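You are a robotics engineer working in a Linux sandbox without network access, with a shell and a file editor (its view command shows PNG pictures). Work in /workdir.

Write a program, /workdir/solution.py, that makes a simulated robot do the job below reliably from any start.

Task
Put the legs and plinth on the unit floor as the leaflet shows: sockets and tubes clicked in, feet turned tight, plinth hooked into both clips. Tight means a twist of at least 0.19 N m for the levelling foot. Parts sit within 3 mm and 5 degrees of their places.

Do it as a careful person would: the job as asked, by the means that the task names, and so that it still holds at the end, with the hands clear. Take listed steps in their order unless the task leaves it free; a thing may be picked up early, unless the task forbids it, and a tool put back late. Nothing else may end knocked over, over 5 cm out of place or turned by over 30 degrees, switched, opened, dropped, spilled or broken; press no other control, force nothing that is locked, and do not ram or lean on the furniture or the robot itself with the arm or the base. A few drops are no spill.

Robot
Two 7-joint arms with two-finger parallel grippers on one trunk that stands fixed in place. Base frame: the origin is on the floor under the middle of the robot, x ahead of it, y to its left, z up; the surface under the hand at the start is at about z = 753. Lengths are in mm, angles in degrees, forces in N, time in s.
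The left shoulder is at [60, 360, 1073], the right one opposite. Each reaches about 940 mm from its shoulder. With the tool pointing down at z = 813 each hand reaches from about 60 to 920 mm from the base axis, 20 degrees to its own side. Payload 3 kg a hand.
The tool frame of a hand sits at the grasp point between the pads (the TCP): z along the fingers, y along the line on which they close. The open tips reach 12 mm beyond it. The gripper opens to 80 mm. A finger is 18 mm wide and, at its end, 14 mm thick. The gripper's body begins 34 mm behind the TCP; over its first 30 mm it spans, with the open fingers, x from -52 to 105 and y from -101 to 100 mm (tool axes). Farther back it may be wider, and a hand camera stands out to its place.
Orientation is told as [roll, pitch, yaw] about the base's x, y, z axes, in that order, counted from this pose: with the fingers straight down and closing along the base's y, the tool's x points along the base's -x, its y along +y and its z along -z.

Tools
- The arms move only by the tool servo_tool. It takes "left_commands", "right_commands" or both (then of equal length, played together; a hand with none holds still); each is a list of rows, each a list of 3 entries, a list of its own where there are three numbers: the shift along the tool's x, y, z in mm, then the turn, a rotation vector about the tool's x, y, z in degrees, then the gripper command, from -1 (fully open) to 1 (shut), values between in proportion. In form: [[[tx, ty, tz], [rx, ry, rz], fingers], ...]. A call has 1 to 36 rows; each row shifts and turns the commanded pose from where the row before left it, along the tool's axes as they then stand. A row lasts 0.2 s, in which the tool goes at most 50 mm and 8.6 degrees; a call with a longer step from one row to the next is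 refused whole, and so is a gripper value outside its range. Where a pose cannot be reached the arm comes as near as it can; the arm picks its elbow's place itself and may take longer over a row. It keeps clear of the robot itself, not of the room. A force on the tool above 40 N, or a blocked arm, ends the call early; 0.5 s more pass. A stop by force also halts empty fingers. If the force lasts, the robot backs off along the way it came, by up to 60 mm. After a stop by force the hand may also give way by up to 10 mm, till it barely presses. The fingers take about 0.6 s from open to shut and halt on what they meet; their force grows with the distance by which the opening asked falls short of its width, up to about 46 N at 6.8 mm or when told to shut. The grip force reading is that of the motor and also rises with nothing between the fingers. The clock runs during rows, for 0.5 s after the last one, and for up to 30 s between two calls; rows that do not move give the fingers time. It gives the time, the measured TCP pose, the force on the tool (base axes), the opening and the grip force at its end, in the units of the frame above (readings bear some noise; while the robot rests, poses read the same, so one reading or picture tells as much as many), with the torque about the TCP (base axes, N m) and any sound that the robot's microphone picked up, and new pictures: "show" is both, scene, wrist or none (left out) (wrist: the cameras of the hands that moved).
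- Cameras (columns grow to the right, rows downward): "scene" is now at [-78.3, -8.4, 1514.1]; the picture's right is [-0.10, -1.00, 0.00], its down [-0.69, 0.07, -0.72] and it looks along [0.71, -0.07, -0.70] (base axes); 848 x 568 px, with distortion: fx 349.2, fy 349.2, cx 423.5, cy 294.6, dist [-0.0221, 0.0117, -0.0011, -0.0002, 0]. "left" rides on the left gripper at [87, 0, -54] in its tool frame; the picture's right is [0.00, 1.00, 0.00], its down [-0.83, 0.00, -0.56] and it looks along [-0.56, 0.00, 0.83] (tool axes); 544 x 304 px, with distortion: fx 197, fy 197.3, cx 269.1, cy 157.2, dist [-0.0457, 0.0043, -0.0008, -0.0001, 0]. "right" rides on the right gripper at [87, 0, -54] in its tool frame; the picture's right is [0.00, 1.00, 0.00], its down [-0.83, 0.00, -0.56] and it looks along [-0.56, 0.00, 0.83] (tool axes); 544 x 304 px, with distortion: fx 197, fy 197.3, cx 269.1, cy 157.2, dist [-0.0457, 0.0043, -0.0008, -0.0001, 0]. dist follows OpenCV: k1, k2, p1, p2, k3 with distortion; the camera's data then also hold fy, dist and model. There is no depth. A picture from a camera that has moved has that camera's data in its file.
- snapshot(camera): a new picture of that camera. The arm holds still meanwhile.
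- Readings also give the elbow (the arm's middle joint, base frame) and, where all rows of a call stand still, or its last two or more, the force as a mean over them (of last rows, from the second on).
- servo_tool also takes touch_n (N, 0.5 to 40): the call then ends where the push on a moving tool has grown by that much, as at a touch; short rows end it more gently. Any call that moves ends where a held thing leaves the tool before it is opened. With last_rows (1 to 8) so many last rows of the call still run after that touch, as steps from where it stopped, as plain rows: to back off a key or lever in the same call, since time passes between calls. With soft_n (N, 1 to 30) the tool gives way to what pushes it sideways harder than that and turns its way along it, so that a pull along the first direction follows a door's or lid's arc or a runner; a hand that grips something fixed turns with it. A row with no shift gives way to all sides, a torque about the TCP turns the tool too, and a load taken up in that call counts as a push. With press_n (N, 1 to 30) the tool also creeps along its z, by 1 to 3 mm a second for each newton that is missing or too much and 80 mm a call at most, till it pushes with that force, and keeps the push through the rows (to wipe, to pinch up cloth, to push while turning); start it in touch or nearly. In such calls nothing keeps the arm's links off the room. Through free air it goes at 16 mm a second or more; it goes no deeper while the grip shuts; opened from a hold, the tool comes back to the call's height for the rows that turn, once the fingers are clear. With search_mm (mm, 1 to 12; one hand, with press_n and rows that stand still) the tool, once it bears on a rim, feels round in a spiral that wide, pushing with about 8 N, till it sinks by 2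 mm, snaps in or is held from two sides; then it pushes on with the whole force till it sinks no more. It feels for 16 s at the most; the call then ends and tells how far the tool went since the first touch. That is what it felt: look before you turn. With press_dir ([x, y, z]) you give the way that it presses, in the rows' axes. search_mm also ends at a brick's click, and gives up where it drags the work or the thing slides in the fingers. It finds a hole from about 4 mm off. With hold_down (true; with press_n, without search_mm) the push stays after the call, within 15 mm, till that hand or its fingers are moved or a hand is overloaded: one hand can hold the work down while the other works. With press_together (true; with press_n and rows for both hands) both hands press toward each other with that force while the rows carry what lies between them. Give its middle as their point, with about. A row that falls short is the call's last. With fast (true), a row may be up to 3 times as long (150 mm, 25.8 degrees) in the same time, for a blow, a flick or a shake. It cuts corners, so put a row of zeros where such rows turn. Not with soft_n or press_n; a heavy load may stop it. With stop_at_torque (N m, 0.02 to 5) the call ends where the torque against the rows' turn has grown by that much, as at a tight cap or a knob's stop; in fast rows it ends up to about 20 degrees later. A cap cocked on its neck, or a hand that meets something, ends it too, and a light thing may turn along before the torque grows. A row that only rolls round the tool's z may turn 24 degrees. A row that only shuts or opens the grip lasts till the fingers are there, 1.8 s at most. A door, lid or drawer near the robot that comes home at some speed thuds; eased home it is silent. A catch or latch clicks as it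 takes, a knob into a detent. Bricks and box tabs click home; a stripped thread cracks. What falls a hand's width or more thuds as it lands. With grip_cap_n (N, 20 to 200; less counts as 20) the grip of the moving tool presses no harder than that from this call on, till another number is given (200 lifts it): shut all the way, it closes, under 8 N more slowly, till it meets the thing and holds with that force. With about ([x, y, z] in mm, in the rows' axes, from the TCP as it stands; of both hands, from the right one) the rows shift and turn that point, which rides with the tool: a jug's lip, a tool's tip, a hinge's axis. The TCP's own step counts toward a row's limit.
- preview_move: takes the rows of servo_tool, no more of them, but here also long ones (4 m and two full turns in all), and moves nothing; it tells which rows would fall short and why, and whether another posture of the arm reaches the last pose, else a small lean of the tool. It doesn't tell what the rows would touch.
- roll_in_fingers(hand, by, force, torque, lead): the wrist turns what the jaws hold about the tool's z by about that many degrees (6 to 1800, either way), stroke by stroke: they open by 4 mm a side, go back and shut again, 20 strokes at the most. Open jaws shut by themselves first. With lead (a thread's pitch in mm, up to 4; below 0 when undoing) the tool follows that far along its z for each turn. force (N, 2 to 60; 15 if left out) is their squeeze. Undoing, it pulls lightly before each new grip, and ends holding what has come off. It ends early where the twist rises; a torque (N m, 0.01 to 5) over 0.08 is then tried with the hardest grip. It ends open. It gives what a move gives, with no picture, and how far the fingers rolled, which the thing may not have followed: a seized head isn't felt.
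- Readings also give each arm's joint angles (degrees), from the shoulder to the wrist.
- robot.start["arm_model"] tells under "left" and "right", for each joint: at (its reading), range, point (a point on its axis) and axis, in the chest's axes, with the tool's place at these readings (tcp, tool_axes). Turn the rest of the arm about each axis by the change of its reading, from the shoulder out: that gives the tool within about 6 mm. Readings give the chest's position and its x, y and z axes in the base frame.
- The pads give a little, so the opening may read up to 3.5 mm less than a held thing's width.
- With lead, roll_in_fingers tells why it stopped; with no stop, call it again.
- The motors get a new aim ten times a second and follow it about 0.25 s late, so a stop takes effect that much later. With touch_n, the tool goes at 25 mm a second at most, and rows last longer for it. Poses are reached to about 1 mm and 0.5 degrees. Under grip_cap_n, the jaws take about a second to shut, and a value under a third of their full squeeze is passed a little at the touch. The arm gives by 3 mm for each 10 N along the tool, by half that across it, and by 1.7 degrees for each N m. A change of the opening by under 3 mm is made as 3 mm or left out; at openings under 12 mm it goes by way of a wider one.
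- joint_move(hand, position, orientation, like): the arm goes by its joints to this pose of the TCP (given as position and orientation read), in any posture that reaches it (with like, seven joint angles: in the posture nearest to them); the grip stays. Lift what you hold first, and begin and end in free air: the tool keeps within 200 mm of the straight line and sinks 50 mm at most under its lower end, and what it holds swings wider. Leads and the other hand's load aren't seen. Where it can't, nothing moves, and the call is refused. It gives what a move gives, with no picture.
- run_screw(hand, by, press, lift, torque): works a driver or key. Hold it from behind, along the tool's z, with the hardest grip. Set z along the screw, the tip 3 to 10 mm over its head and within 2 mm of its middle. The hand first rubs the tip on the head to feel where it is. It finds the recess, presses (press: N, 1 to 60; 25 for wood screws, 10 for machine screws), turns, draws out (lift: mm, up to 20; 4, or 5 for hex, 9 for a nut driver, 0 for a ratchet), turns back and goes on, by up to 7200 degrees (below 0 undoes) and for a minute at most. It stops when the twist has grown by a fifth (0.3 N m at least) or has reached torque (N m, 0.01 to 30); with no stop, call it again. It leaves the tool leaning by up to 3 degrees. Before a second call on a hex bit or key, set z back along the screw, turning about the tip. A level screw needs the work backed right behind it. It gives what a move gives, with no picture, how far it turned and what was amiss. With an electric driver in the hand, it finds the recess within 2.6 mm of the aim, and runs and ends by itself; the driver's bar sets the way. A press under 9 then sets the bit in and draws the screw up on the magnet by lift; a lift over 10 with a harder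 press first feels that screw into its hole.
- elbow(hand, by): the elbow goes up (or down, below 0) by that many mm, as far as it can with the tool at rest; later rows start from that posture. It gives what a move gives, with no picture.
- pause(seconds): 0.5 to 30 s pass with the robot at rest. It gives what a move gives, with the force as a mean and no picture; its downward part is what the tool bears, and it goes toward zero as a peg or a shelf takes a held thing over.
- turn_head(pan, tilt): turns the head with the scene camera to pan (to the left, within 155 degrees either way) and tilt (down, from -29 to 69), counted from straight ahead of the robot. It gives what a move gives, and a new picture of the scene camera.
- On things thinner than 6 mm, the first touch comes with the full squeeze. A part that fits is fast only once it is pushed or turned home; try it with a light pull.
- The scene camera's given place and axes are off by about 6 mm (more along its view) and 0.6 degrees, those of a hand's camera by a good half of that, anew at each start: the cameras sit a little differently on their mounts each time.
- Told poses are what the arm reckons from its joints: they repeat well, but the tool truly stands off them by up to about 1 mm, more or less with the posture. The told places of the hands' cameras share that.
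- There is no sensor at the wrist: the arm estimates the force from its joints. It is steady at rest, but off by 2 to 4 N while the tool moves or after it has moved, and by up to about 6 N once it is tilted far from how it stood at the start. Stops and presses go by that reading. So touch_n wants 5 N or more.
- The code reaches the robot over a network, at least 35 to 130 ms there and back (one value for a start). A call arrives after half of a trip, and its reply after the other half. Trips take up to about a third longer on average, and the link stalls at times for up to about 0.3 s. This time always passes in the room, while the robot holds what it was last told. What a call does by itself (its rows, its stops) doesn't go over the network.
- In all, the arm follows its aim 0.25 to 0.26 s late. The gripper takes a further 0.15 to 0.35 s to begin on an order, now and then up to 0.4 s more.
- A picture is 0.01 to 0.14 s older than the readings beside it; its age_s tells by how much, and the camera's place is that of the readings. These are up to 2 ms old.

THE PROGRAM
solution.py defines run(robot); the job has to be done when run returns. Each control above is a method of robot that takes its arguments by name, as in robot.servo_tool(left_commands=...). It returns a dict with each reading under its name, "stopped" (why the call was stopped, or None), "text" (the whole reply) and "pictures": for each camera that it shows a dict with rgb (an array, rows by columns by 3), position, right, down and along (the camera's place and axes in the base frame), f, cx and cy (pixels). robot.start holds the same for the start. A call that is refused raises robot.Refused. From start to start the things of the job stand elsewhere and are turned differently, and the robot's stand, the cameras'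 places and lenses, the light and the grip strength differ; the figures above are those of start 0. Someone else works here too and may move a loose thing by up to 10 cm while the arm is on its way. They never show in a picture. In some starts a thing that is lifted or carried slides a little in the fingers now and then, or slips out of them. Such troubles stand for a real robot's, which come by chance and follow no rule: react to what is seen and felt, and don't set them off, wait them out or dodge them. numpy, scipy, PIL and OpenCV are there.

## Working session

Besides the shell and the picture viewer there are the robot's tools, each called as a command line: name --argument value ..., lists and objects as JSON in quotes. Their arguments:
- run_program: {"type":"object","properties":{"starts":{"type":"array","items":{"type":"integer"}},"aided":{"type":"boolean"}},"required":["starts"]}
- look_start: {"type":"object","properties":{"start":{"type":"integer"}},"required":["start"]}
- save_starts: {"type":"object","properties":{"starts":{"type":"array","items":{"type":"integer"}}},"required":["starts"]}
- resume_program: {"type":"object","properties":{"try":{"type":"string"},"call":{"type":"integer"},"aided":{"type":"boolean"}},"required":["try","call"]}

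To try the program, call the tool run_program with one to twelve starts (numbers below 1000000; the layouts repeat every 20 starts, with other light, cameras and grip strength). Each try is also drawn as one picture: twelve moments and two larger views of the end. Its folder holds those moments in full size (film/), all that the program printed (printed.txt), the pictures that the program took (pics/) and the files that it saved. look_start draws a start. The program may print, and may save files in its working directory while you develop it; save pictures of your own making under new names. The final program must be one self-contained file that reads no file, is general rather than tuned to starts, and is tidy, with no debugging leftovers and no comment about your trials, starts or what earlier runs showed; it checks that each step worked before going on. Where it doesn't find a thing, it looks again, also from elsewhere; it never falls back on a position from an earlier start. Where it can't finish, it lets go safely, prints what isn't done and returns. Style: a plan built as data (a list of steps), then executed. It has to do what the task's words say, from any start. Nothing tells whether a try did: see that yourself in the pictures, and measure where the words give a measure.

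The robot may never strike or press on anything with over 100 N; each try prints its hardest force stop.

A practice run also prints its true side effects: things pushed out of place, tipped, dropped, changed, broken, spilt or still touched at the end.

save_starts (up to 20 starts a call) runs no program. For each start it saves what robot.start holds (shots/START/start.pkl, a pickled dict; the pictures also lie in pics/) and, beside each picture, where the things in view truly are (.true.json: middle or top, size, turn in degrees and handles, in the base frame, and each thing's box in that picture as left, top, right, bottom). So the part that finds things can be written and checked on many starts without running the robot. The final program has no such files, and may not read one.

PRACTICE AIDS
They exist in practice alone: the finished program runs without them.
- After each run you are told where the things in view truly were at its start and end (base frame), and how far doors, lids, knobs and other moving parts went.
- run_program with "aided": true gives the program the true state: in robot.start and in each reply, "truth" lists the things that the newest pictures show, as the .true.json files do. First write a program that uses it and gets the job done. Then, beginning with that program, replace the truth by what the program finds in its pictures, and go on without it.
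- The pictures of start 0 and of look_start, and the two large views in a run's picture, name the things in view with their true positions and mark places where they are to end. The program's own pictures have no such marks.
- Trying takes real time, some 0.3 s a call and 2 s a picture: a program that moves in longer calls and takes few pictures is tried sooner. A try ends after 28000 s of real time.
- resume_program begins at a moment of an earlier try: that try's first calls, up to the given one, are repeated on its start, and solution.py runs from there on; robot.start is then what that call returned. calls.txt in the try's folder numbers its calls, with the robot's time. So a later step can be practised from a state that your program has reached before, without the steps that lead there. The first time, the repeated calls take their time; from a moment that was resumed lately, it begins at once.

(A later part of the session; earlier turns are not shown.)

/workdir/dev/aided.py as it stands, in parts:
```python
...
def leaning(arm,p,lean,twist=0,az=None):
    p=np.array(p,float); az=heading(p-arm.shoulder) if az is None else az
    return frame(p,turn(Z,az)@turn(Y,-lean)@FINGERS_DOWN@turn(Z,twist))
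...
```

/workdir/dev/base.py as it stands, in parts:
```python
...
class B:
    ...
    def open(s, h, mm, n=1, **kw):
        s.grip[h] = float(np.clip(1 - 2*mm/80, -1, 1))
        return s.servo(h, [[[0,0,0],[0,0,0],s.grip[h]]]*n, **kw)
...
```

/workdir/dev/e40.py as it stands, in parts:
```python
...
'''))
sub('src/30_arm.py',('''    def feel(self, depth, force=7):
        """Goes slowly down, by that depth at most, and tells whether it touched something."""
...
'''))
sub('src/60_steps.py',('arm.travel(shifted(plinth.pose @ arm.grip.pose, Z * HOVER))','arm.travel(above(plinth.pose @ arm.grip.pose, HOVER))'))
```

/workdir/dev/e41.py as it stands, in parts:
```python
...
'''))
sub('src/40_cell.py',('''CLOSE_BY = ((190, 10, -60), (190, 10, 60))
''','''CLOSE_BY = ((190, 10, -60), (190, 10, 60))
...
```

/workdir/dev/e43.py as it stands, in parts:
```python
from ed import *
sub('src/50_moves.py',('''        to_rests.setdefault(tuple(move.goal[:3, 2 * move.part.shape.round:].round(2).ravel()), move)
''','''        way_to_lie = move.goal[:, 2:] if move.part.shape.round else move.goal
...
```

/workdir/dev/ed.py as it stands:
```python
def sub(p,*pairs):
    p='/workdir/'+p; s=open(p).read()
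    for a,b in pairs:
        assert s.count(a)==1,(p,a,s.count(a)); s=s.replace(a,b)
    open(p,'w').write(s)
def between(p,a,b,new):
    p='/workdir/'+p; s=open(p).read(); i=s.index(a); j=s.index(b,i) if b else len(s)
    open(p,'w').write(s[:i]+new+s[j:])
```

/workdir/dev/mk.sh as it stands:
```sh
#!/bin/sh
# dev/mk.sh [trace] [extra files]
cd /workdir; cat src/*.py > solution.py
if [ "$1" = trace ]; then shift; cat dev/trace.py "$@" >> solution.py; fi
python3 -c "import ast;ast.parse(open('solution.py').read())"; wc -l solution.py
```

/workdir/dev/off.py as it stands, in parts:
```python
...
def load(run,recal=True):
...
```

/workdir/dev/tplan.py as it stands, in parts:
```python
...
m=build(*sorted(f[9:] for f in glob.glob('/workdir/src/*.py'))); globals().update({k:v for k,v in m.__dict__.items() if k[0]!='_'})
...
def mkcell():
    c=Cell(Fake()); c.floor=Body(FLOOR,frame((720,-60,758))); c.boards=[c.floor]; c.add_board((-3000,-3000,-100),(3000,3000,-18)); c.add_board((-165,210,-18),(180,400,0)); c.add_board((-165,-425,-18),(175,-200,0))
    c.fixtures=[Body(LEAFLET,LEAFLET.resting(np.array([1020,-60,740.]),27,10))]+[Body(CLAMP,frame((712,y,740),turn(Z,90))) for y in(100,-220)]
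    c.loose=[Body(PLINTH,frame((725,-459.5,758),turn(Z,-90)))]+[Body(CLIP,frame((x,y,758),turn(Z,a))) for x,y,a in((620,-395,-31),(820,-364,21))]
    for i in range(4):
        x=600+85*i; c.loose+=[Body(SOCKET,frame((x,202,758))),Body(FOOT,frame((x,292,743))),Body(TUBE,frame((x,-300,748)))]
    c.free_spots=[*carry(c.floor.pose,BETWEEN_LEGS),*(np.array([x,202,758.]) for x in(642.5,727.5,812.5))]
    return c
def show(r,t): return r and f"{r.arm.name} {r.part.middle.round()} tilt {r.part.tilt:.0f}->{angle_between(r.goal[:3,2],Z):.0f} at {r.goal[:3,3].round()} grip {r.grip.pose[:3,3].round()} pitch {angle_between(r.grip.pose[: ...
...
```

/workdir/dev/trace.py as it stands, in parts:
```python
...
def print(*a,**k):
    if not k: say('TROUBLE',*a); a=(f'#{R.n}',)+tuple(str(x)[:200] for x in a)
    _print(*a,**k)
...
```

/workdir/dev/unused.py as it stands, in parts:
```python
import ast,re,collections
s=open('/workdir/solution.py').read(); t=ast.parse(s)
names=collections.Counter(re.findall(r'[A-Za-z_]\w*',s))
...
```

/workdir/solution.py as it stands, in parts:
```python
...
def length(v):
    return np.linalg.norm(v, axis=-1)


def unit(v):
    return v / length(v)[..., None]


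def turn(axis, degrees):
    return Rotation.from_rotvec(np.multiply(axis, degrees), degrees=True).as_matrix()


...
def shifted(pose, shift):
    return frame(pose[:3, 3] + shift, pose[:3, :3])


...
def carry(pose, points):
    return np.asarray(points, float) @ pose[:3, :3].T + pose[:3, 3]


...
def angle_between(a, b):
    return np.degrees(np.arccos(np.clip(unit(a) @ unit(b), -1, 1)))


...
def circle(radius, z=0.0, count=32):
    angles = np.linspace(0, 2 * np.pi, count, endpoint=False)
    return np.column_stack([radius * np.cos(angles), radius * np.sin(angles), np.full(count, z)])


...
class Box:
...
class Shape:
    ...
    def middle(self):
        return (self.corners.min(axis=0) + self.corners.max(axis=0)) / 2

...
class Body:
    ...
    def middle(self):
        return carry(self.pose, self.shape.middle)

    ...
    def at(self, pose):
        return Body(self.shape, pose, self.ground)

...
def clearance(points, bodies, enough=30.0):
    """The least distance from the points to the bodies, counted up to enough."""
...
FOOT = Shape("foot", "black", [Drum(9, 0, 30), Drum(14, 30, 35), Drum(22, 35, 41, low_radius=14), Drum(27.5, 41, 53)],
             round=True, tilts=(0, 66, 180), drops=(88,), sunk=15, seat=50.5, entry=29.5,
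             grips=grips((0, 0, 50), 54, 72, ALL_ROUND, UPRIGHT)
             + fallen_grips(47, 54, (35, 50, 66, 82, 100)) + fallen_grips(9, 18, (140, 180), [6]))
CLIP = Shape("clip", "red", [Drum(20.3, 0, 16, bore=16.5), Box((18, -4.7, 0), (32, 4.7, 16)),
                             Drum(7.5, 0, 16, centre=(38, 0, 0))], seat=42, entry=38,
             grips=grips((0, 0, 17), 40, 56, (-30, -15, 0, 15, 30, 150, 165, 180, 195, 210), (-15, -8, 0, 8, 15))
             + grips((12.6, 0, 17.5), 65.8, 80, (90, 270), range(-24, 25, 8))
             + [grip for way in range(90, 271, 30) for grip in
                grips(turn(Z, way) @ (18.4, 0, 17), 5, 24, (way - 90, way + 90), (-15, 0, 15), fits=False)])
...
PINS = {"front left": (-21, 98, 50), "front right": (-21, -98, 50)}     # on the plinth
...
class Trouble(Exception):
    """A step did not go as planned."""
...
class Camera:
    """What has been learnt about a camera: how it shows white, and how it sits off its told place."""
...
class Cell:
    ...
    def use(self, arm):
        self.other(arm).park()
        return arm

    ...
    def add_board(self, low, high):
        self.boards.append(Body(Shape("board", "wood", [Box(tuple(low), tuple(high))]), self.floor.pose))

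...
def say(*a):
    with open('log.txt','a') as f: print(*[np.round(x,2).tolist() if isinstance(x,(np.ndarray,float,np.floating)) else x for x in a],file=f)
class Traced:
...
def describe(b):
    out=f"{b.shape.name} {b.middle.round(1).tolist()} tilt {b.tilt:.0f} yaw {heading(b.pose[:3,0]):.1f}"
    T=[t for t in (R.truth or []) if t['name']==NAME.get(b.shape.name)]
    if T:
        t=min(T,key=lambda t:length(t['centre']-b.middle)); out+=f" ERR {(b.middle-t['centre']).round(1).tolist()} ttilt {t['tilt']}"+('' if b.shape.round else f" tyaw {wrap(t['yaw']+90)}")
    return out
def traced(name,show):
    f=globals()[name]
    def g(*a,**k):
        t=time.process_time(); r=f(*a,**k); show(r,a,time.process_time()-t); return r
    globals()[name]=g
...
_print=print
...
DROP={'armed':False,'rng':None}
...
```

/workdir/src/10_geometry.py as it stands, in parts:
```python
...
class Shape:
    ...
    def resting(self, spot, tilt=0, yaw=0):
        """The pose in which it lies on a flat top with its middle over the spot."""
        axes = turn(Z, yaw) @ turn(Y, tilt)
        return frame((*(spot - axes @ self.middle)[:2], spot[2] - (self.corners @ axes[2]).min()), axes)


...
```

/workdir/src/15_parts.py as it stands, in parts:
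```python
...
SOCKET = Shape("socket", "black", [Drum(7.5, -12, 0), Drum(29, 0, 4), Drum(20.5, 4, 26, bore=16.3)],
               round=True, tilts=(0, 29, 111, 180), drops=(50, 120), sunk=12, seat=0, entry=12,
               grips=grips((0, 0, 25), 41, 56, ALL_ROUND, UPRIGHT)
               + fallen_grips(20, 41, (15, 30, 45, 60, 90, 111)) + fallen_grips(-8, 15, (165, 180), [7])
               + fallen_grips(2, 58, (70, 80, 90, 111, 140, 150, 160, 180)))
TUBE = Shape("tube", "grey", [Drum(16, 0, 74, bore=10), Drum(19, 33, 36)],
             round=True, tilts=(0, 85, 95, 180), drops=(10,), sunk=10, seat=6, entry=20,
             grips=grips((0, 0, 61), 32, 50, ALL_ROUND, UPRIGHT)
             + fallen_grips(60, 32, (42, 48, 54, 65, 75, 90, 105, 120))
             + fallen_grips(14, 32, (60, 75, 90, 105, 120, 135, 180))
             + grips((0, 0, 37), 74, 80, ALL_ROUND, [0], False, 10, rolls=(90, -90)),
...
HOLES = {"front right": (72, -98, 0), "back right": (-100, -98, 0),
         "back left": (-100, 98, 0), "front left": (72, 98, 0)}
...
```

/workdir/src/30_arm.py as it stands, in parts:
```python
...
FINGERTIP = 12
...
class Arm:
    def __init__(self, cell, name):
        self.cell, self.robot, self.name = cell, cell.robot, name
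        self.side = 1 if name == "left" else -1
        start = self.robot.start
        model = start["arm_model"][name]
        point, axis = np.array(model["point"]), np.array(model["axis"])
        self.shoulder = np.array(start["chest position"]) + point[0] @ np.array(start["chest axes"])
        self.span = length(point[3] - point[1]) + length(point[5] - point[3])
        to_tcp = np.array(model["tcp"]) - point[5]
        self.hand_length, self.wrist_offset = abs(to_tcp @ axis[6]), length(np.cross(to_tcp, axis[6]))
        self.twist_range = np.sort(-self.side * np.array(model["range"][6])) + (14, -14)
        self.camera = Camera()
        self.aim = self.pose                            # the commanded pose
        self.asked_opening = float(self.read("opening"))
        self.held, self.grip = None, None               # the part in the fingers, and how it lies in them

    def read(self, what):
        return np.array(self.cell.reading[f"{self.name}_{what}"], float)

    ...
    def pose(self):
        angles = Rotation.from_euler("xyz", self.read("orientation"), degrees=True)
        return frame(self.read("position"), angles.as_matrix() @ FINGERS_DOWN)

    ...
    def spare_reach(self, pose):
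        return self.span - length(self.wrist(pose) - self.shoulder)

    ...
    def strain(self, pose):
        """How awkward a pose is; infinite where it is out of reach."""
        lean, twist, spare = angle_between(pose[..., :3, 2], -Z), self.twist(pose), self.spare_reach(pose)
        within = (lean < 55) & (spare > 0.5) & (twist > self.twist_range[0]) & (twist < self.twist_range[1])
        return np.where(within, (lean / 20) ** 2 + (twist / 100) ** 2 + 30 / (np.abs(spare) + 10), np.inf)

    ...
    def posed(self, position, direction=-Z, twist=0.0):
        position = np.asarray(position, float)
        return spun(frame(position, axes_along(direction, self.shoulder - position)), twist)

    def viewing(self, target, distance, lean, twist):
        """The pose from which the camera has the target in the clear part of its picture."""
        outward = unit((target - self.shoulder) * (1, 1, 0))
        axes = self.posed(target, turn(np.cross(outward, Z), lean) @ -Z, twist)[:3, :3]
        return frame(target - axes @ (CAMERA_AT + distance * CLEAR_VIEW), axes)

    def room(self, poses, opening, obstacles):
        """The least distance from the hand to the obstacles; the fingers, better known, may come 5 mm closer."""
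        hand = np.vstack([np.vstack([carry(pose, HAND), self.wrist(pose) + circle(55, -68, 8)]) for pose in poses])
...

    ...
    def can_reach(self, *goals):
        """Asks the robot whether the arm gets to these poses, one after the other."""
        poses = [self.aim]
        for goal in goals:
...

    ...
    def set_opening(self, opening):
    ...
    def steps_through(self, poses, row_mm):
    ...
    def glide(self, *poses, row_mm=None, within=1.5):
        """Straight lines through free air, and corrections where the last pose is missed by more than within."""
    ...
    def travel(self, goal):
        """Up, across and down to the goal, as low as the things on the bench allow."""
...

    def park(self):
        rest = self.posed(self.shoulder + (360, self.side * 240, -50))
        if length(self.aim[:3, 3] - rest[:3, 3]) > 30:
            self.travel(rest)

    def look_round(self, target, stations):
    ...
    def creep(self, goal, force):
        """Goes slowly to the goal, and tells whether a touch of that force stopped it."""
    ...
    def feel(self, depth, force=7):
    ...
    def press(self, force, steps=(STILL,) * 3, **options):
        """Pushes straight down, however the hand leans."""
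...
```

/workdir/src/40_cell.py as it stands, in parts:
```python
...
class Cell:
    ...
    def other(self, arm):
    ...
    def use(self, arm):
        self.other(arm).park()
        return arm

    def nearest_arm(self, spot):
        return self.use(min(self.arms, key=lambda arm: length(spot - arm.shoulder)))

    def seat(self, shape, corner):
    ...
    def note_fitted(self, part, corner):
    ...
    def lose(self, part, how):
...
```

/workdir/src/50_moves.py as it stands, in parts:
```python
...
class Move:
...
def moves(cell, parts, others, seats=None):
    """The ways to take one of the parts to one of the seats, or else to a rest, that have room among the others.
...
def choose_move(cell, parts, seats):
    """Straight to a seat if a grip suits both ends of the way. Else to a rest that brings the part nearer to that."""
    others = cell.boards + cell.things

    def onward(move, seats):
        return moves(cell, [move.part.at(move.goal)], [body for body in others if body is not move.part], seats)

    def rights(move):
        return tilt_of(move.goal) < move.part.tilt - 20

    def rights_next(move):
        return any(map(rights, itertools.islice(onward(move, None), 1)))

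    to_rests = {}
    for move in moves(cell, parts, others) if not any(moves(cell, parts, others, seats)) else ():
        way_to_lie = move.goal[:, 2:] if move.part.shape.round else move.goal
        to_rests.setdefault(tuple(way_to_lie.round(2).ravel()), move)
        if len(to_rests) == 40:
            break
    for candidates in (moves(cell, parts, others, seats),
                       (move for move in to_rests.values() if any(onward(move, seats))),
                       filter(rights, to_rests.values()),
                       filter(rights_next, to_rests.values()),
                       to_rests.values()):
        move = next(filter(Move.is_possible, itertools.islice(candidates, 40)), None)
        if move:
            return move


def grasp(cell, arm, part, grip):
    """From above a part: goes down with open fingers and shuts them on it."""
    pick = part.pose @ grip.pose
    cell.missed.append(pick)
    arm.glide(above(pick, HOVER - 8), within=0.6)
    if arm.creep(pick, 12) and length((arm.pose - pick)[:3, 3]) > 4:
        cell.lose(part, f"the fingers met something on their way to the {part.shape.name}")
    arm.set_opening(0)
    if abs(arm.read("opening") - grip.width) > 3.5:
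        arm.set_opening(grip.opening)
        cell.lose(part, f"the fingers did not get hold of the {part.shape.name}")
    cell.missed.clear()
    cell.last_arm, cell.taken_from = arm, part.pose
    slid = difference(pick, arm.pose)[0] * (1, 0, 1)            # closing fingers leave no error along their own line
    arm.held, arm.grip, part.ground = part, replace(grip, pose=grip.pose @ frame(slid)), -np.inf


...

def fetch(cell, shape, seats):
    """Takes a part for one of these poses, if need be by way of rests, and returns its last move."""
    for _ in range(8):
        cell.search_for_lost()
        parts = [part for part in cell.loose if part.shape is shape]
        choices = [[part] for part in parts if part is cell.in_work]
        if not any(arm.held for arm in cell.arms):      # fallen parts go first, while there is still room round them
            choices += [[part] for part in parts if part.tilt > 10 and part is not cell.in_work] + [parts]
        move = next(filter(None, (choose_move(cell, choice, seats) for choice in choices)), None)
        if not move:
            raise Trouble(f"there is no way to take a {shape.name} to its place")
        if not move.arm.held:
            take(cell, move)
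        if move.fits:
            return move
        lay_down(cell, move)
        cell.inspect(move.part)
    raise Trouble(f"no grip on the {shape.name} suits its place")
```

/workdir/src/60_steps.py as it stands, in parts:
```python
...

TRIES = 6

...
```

```bash
cd /workdir && sed -n '305,520p' runs/027_start11/log.txt | sed -n '1,/MOVE None/p' | grep preview | sed -E 's/^ +#[0-9]+ //; s/: row [0-9, ]*\(row [0-9]+//; s/short by.*//' | sort | uniq -c; sed -n '305,312p' runs/027_start11/log.txt | cut -c1-200; cd dev; cat > t11.py <<'EOF'
from tplan import *
c=mkcell()
for corner in HOLES:
    p=[p for p in c.loose if p.shape is SOCKET][0]; p.pose=c.seat(SOCKET,corner); c.note_fitted(p,corner)
part=[p for p in c.loose if p.shape is TUBE][0]; part.pose=TUBE.resting(np.array([669.6,-66.6,758]),85,-17)
for r in itertools.islice(moves(c,[part],c.boards+c.things),0,400,25): print(show(r,0))
EOF
python3 t11.py | cut -c1-170
```

```text
    120 preview right hand would fall short: joint 1 at its end (1 is at the shoulder); 
  #245 preview right hand would fall short: row 2 (row 2: joint 1 at its end (1 is at the shoulder); short by 19.0 mm and 4.0 degrees; another posture of the arm rea
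  #246 preview right hand would fall short: row 2 (row 2: joint 1 at its end (1 is at the shoulder); short by 19.0 mm and 4.0 degrees; another posture of the arm rea
  #247 preview right hand would fall short: row 2 (row 2: joint 1 at its end (1 is at the shoulder); short by 19.0 mm and 4.0 degrees; another posture of the arm rea
  #248 preview right hand would fall short: row 2 (row 2: joint 1 at its end (1 is at the shoulder); short by 19.0 mm and 4.0 degrees; another posture of the arm rea
  #249 preview right hand would fall short: row 2 (row 2: joint 1 at its end (1 is at the shoulder); short by 19.0 mm and 4.0 degrees; another posture of the arm rea
  #250 preview right hand would fall short: row 2 (row 2: joint 1 at its end (1 is at the shoulder); short by 19.0 mm and 4.0 degrees; another posture of the arm rea
  #251 preview right hand would fall short: row 2, 3 (row 2: joint 1 at its end (1 is at the shoulder); short by 19.0 mm and 4.0 degrees; another posture of the arm 
  #252 preview right hand would fall short: row 2, 3 (row 2: joint 1 at its end (1 is at the shoulder); short by 19.0 mm and 4.0 degrees; another posture of the arm 
right [670. -67. 777.] tilt 85->10 at [700. -63. 761.] grip [-5.  0. 64.] pitch 54 twist [38, -11] spare [16, 190] 0.0s
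right [670. -67. 777.] tilt 85->10 at [744. -57. 761.] grip [-5.  0. 64.] pitch 54 twist [38, 76] spare [16, 115] 0.0s
right [670. -67. 777.] tilt 85->0 at [675. -60. 758.] grip [-5.  0. 64.] pitch 54 twist [-142, -83] spare [16, 144] 0.0s
right [670. -67. 777.] tilt 85->10 at [637. 199. 761.] grip [-5.  0. 64.] pitch 54 twist [38, 27] spare [16, 95] 0.0s
right [670. -67. 777.] tilt 85->0 at [750. -60. 758.] grip [-5.  0. 64.] pitch 54 twist [-142, 97] spare [16, 124] 0.0s
right [670. -67. 777.] tilt 85->10 at [706. -54. 761.] grip [-5.  0. 64.] pitch 54 twist [-142, -59] spare [16, 13] 0.0s
right [670. -67. 777.] tilt 85->10 at [724. 196. 761.] grip [-5.  0. 64.] pitch 54 twist [38, -35] spare [16, 32] 0.0s
right [670. -67. 777.] tilt 85->10 at [744. -57. 761.] grip [-5.  0. 64.] pitch 54 twist [-142, -104] spare [16, 115] 0.0s
right [670. -67. 777.] tilt 85->0 at [675. -60. 758.] grip [-11.   0.  68.] pitch 54 twist [38, -101] spare [14, 123] 0.0s
right [670. -67. 777.] tilt 85->10 at [ 709. -111.  761.] grip [-5.  0. 64.] pitch 54 twist [-142, 70] spare [16, 70] 0.0s
right [670. -67. 777.] tilt 85->0 at [706. -15. 758.] grip [-5.  0. 64.] pitch 54 twist [-142, -67] spare [16, 4] 0.0s
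right [670. -67. 777.] tilt 85->0 at [642. 202. 758.] grip [-11.   0.  68.] pitch 54 twist [38, -3] spare [14, 107] 0.0s
right [670. -67. 777.] tilt 85->0 at [ 706. -105.  758.] grip [-11.   0.  68.] pitch 54 twist [38, 94] spare [14, 148] 0.0s
right [670. -67. 777.] tilt 85->10 at [747. -54. 761.] grip [-11.   0.  68.] pitch 54 twist [38, 98] spare [14, 51] 0.0s
right [670. -67. 777.] tilt 85->0 at [642. 202. 758.] grip [-11.   0.  68.] pitch 54 twist [38, 87] spare [14, 57] 0.0s
right [670. -67. 777.] tilt 85->0 at [750. -60. 758.] grip [-11.   0.  68.] pitch 54 twist [-142, -86] spare [14, 87] 0.0s
```

```bash
cd /workdir/dev && cat > e44.py <<'EOF'
from ed import *
sub('src/30_arm.py',('''    def park(self):
        rest = self.posed(self.shoulder + (360, self.side * 240, -50))
        if length(self.aim[:3, 3] - rest[:3, 3]) > 30:
            self.travel(rest)
''','''    def is_wound_up(self):
        """Over many moves the shoulder can twist round, and its first joint then runs into its end."""
        return abs(self.read("joint angles")[2]) > 60

    def park(self):
        """Takes the hand out to the side, where there is room to unwind the arm."""
        rest = self.posed(self.shoulder + (540, self.side * 300, -50))
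        if length(self.aim[:3, 3] - rest[:3, 3]) > 30:
            self.travel(rest)
        if self.is_wound_up():
            self.cell.reading = self.robot.joint_move(hand=self.name, position=self.read("position").tolist(),
                                                      orientation=self.read("orientation").tolist(), like=self.posture)
            self.aim = self.pose
'''),
('''        self.camera = Camera()
        self.aim''','''        self.posture, self.camera = self.read("joint angles").tolist(), Camera()
        self.aim'''))
sub('src/40_cell.py',('''        self.other(arm).park()
        return arm
''','''        self.other(arm).park()
        if arm.is_wound_up():
            arm.park()
        return arm
'''))
between('src/50_moves.py','    to_rests = {}\n','def grasp','''    def first_possible(candidates):
        return next(filter(Move.is_possible, itertools.islice(candidates, 40)), None)

    direct, to_rests = first_possible(moves(cell, parts, others, seats)), {}
    if direct:
        return direct
    for move in moves(cell, parts, others):
        way_to_lie = move.goal[:, 2:] if move.part.shape.round else move.goal
        to_rests.setdefault(tuple(way_to_lie.round(2).ravel()), move)
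        if len(to_rests) == 40:
            break
    preferences = (lambda move: any(onward(move, seats)), rights, rights_next, None)
    return next(filter(None, (first_possible(filter(wish, to_rests.values())) for wish in preferences)), None)


''')
sub('src/50_moves.py',('''    if arm.creep(pick, 12) and length((arm.pose - pick)[:3, 3]) > 4:
        cell.lose(part, f"the fingers met something on their way to the {part.shape.name}")
''','''    arm.creep(pick, 12)
    if length((arm.pose - pick)[:3, 3]) > 4:
        cell.lose(part, f"the fingers do not get down to the {part.shape.name}")
'''))
EOF
python3 e44.py; cat > jm.py <<'EOF'

def run(robot):
    print([k for k in robot.start])
    st0=pickle.load(open('/workdir/runs/027_start12/start.pkl','rb'))
    for k in ('arm_model','chest position','chest axes'): robot.start.setdefault(k,st0[k])
    cell=Cell(robot)
    for a in cell.arms: a.posture=st0[a.name+'_joint angles']
    cell.boards=[Body(Shape('b','wood',[Box((400,-600,700),(1000,600,870))]),np.eye(4))]
    a=cell.arms[1]; a.glide(shifted(a.aim,Z*120))
    _print(a.read('joint angles'))
    a.travel(a.posed(a.shoulder + (540, a.side * 300, -50)))
    _print(a.read('joint angles'),a.pose[:3,3])
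    a.park(); _print(a.read('joint angles'),a.pose[:3,3],cell.reading['text'])
    cell.arms[0].park(); _print(cell.arms[0].read('joint angles'))
    robot.turn_head(pan=0,tilt=45)
EOF
cd ..; dev/mk.sh; python3 - <<'EOF'
import pickle
st=pickle.load(open('/workdir/runs/027_start12/start.pkl','rb'))
s=open('/workdir/dev/jm.py').read().replace("pickle.load(open('/workdir/runs/027_start12/start.pkl','rb'))",repr({k:st[k] for k in('arm_model','chest position','chest axes','left_joint angles','right_joint angles')})).replace('_print','print')
open('/workdir/solution.py','a').write(s)
EOF
tail -3 solution.py | cut -c1-100; sed -n 683,686p runs/027_start12/calls.txt | cut -c1-150
```

```text
1620 solution.py
    a.park(); print(a.read('joint angles'),a.pose[:3,3],cell.reading['text'])
    cell.arms[0].park(); print(cell.arms[0].read('joint angles'))
    robot.turn_head(pan=0,tilt=45)
683 1156.7 s snapshot
684 1156.9 s preview_move
685 1157.0 s preview_move
686 1157.0 s preview_move
```

resume_program --try "027_start12" --call 683 --aided true

```text
start 12: the program ran to its end; ended at 1170 s after 5 calls; force stops 0; side effects: none; picture: runs/028_start12/film.png
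truly, at the start (base frame, mm): plinth clip middle [688.0, -375.0, 766.0], turned -88.0 degrees; plinth clip middle [836.0, -392.0, 766.0], turned -96.0 degrees; plinth board middle [725.0, -451.0, 807.0], turned -180.0 degrees; leg socket middle [600.0, 202.0, 765.0], turned -90.0 degrees; leg tube middle [600.0, -300.0, 785.0], turned -90.0 degrees; levelling foot middle [600.0, 292.0, 769.0], turned -90.0 degrees; leg socket middle [685.0, 202.0, 765.0], turned -90.0 degrees; leg tube middle [685.0, -300.0, 785.0], turned -90.0 degrees; levelling foot middle [685.0, 292.0, 769.0], turned -90.0 degrees; leg socket middle [770.0, 202.0, 765.0], turned -90.0 degrees; leg tube middle [770.0, -300.0, 785.0], turned -90.0 degrees; levelling foot middle [770.0, 292.0, 769.0], turned -90.0 degrees; leg socket middle [855.0, 202.0, 765.0], turned -90.0 degrees; leg tube middle [855.0, -300.0, 785.0], turned -90.0 degrees; levelling foot middle [855.0, 292.0, 769.0], turned -90.0 degrees
truly, at the end (base frame, mm): plinth clip middle [803.0, 42.0, 808.0], turned -69.0 degrees; plinth clip middle [803.0, -153.0, 808.0], turned -70.0 degrees; plinth board middle [725.0, -451.0, 807.0], turned -180.0 degrees; leg socket middle [792.0, -158.0, 765.0], turned 137.0 degrees; leg tube middle [792.0, -158.0, 801.0], turned -41.0 degrees; levelling foot middle [600.0, 292.0, 769.0], turned -90.0 degrees; leg socket middle [620.0, -158.0, 765.0], turned -119.0 degrees; leg tube middle [620.0, -158.0, 801.0], turned -80.0 degrees; levelling foot middle [685.0, 292.0, 769.0], turned -90.0 degrees; leg socket middle [620.0, 38.0, 765.0], turned -105.0 degrees; leg tube middle [620.0, 38.0, 801.0], turned 23.0 degrees; levelling foot middle [770.0, 292.0, 769.0], turned -90.0 degrees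; leg socket middle [792.0, 38.0, 765.0], turned -14.0 degrees; leg tube middle [792.0, 38.0, 801.0], turned -73.0 degrees; levelling foot middle [855.0, 292.0, 769.0], turned -90.0 degrees
['stopped', 'text', 'time', 'left_position', 'left_orientation', 'left_contact_force', 'left_moment', 'left_opening', 'left_gripper_force', 'left_joint angles', 'left_elbow', 'right_position', 'right_orientation', 'right_contact_force', 'right_moment', 'right_opening', 'right_gripper_force', 'right_joint angles', 'right_elbow', 'chest position', 'chest axes', 'head pan, tilt', 'taken', 'truth', 'pictures', 'arm_model']
[ 160.   -69.2 -105.8   61.6  -64.6   86.6   19.8]
[ 85.5 -57.4 -91.7 102.6 -58.1  81.8  34.4] [ 599.5 -659.5 1021.8]
[-13.8  15.2 -16.6 106.6   5.2  59.3  -3.5] [ 599.6 -660.  1021.5] time: 1166.8
left_position: [420.3, 599.9, 1022.9]
left_orientation: [0.1, 0.0, 33.7]
left_contact_force: [1.6, -0.3, 2.3]
left_moment: [0.07, 0.25, 0.04]
left_opening: 72.0
left_gripper_force: 0.1
left_joint angles: [-14.1, -17.2, -19.2, 143.8, -7.1, 52.7, 5.5]
left_elbow: [34.9, 382.1, 1397.9]
right_position: [599.6, -660.0, 1021.5]
right_orientation: [0.2, 0.4, -29.0]
right_contact_force: [-0.9, 0.0, -0.8]
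right_moment: [-0.07, 0.09, 0.02]
right_opening: 55.8
right_gripper_force: 0.1
right_joint angles: [-13.8, 15.2, -16.6, 106.6, 5.2, 59.3, -3.5]
right_elbow: [208.9, -421.1, 1356.9]
chest position: [-0.1, 0.2, 1073.0]
chest axes: [[1.0, 0.0, 0.0001], [0.0, 1.0, 0.0], [-0.0001, 0.0, 1.0]]
head pan, tilt: [-0.1, 44.9]
[-12.2  15.2 -18.3 106.7   5.7  58.9  -3.6]
```

```bash
cd /workdir && ls runs/028_start12/pics | tail -4; cp $(ls runs/028_start12/pics/*scene.png | tail -1) pics/park.png
```

```text
738_right.json
738_right.png
743_scene.json
743_scene.png
```

View /workdir/pics/park.png

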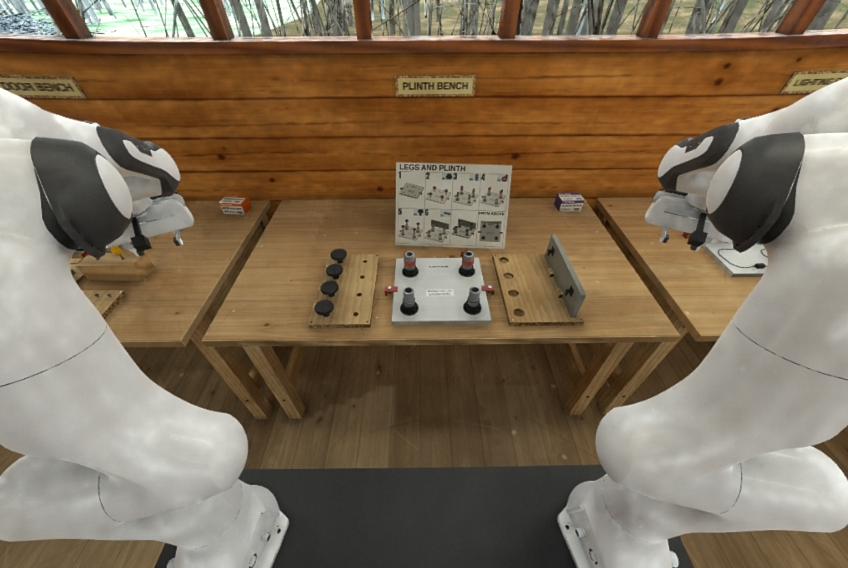

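```bash
cd /workdir/dev && cat > e45.py <<'EOF'
from ed import *
sub('src/30_arm.py',('''    def viewing(self, target, distance, lean, twist):
        """The pose from which the camera has the target in the clear part of its picture."""
        outward = unit((target - self.shoulder) * (1, 1, 0))
        axes = self.posed(target, turn(np.cross(outward, Z), lean) @ -Z, twist)[:3, :3]
''','''    def leaning(self, position, lean, twist):
        outward = unit((position - self.shoulder) * (1, 1, 0))
        return self.posed(position, turn(np.cross(outward, Z), lean) @ -Z, twist)

    def viewing(self, target, distance, lean, twist):
        """The pose from which the camera has the target in the clear part of its picture."""
        axes = self.leaning(target, lean, twist)[:3, :3]
'''))
sub('src/50_moves.py',('''def fetch(cell, shape, seats):''','''def draw_clear(cell, part):
    """With shut fingers on its top, draws a part that no grip can take toward a spot where one can."""
    others = [body for body in cell.boards + cell.things if body is not part]
    points = carry(part.pose, part.shape.surface)
    top = np.r_[part.middle[:2], points[:, 2].max() + FINGERTIP]
    for shift in np.vstack([circle(40, count=8), circle(70, count=8)]) @ -cell.floor.pose[:3, :3].T:
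        slides = clearance(np.vstack([points + shift / 2, points + shift]), others) > clearance(points, others, 0) - 2
        if slides and any(moves(cell, [part.at(shifted(part.pose, shift))], others)):
            for lean, twist, arm in itertools.product((0, 15, 30), (0, 30, -30, 60, -60, 90, -90), cell.arms):
                start = arm.leaning(top, lean, twist)
                way = np.array([shifted(start, share * shift + Z * rise) for share in (0, 0.5, 1) for rise in (-8, 30)])
                if arm.strain(way).max() < 8 and arm.room(way, 0, others) > 6.5 and cell.use(arm).can_reach(start):
                    arm.set_opening(0)
                    arm.travel(shifted(start, Z * 15))
                    if arm.feel(35):
                        arm.press(7, arm.steps_through([shifted(arm.aim, shift)], 8))
                    cell.lose(part, f"the {part.shape.name} had to be drawn clear")


def fetch(cell, shape, seats):'''),
('''        if not move:
            raise Trouble(f"there is no way''','''        if not move:
            if parts and not any(arm.held for arm in cell.arms):
                draw_clear(cell, parts[0])
            raise Trouble(f"there is no way'''))
sub('src/60_steps.py',('TRIES = 6','TRIES = 8'))
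EOF
python3 e45.py; cat > hard.py <<'EOF'

# ---- dev only: lets parts fall at awkward places, to practise the recovery
HARD={'socket':[(850,122),(835,122),(880,120),(860,125)],'tube':[(860,-232),(835,-110),(880,-200),(770,-232)],'foot':[(845,122),(790,122),(740,0),(640,122)]}
_take=take
def take(cell,move):
    _take(cell,move); name=move.part.shape.name
    if DROP['armed'] and name in HARD:
        DROP['armed']=False; rng=DROP['rng']; arm=move.arm
        spot=np.array([*HARD[name][rng.integers(4)],0.])+rng.normal(size=3)*(6,4,0); spot[2]=max(arm.aim[2,3],835 if name=='socket' else 865)
        for a in (10,20,30):
            goal=arm.leaning(spot,a,rng.uniform(-60,60))
            if arm.spare_reach(goal)>15: break
        else: return
        if not arm.can_reach(goal): return
        arm.travel(goal); say('DROPPED',name,'at',spot); arm.set_opening(arm.grip.width+16); arm.set_opening(0)
_fetch=fetch
def fetch(cell,shape,seats):
    return _fetch(cell,shape,seats)
DROP_P=dict.fromkeys(DROP_P,0); Arm.send=_send
traced('draw_clear',lambda r,a,t:say('    NO DRAW',describe(a[1]),f'{t:.1f}s'))
SEED=3
EOF
cd ..; dev/mk.sh; python3 dev/unused.py; awk 'length>120' solution.py; cd dev; cat > tdraw.py <<'EOF'
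from tplan import *
def stage(shape,k):
    c=mkcell(); c.boards[2:]=[]; c.add_board((-169,213,-18),(184,400,0)); c.add_board((-165,-425,-18),(175,-201,0)); H=list(HOLES)
    for s in [SOCKET,TUBE,CLIP,FOOT]:
        for corner in (PINS if s is CLIP else H[:k] if s is shape else H):
            p=[p for p in c.loose if p.shape is s][0]; p.pose=c.seat(s,corner); c.note_fitted(p,corner)
        if s is shape: return c
def so(self,o): pass
def tr(self,g): print('   travel',self.name,g[:3,3].round(),'lean',round(angle_between(g[:3,2],-Z)),'twist',round(float(self.twist(g)))); self.aim=g
def pr(self,f,steps): print('   drag',(self.aim[:3,:3]@sum(s for s,_ in steps)).round())
m.Arm.set_opening=so; m.Arm.travel=tr; m.Arm.feel=lambda s,d:True; m.Arm.press=pr
for shape,spot,tilt,h in[(SOCKET,(839.7,132,740),29,-95),(FOOT,(838,120,740),66,93),(FOOT,(838,120,740),66,-87),(FOOT,(857,124,740),66,5),(FOOT,(728,4,758),66,-58),(FOOT,(637,116,740),66,175),(FOOT,(780,119,740),66,26),(FOOT,(745,78,758),66,-91),(TUBE,(877,-228,740),85,-170),(TUBE,(899,-219,740),95,76),(TUBE,(860,-155,758),85,-151),(TUBE,(892,-31,740),85,86),(TUBE,(894,-238,740),85,-14)]:
    c=stage(shape,3); p=[p for p in c.loose if p.shape is shape][0]; p.pose=shape.resting(np.array(spot,float),tilt,h); t=time.time()
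    print(shape.name,spot,h,'moves',any(moves(c,[p],c.boards+c.things)))
    try: draw_clear(c,p); print('   none')
    except Trouble: pass
    print(f'   {time.time()-t:.0f}s')
EOF
OMP_NUM_THREADS=1 python3 tdraw.py | paste -sd' ' | sed 's/s \(socket\|foot\|tube\)/s\n\1/g'
```

```text
1644 solution.py
['run']
undefined {'trouble'}
socket (839.7, 132, 740) -95 moves False    travel left [840. 132. 814.] lean 15 twist 0    drag [-40.   0.  -0.]    3s
foot (838, 120, 740) 93 moves True    travel left [838. 120. 822.] lean 15 twist 60    drag [-40.   0.  -0.]    1s
foot (838, 120, 740) -87 moves True    travel left [838. 120. 822.] lean 15 twist 60    drag [-40.   0.  -0.]    1s
foot (857, 124, 740) 5 moves True    none    2s
foot (728, 4, 758) -58 moves False    travel right [728.   4. 840.] lean 0 twist 0    drag [  0. -40.   0.]    2s
foot (637, 116, 740) 175 moves False    travel left [637. 116. 822.] lean 30 twist 30    drag [-40.   0.   0.]    1s
foot (780, 119, 740) 26 moves False    travel left [780. 119. 822.] lean 0 twist 30    drag [40.  0.  0.]    1s
foot (745, 78, 758) -91 moves False    travel left [745.  78. 840.] lean 0 twist 0    drag [28. 28.  0.]    2s
tube (877, -228, 740) -170 moves True    none    6s
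tube (899, -219, 740) 76 moves False    none    9s
tube (860, -155, 758) -151 moves False    travel right [ 860. -155.  823.] lean 15 twist 30    drag [-0. 40. -0.]    7s
tube (892, -31, 740) 86 moves False    none    11s
tube (894, -238, 740) -14 moves False    travel right [ 894. -238.  805.] lean 15 twist 30    drag [-40.   0.  -0.]    2s
```

```bash
cd /workdir/dev && cat > e46.py <<'EOF'
from ed import *
sub('src/50_moves.py',('''        if slides and any(moves(cell, [part.at(shifted(part.pose, shift))], others)):
''','''        far_from_edge = (part.middle + shift - cell.floor.middle)[0] > -130
        if slides and far_from_edge and any(moves(cell, [part.at(shifted(part.pose, shift))], others)):
'''))
EOF
python3 e46.py; cd ..; dev/mk.sh trace dev/drop.py dev/hard.py
```

```text
1780 solution.py
```

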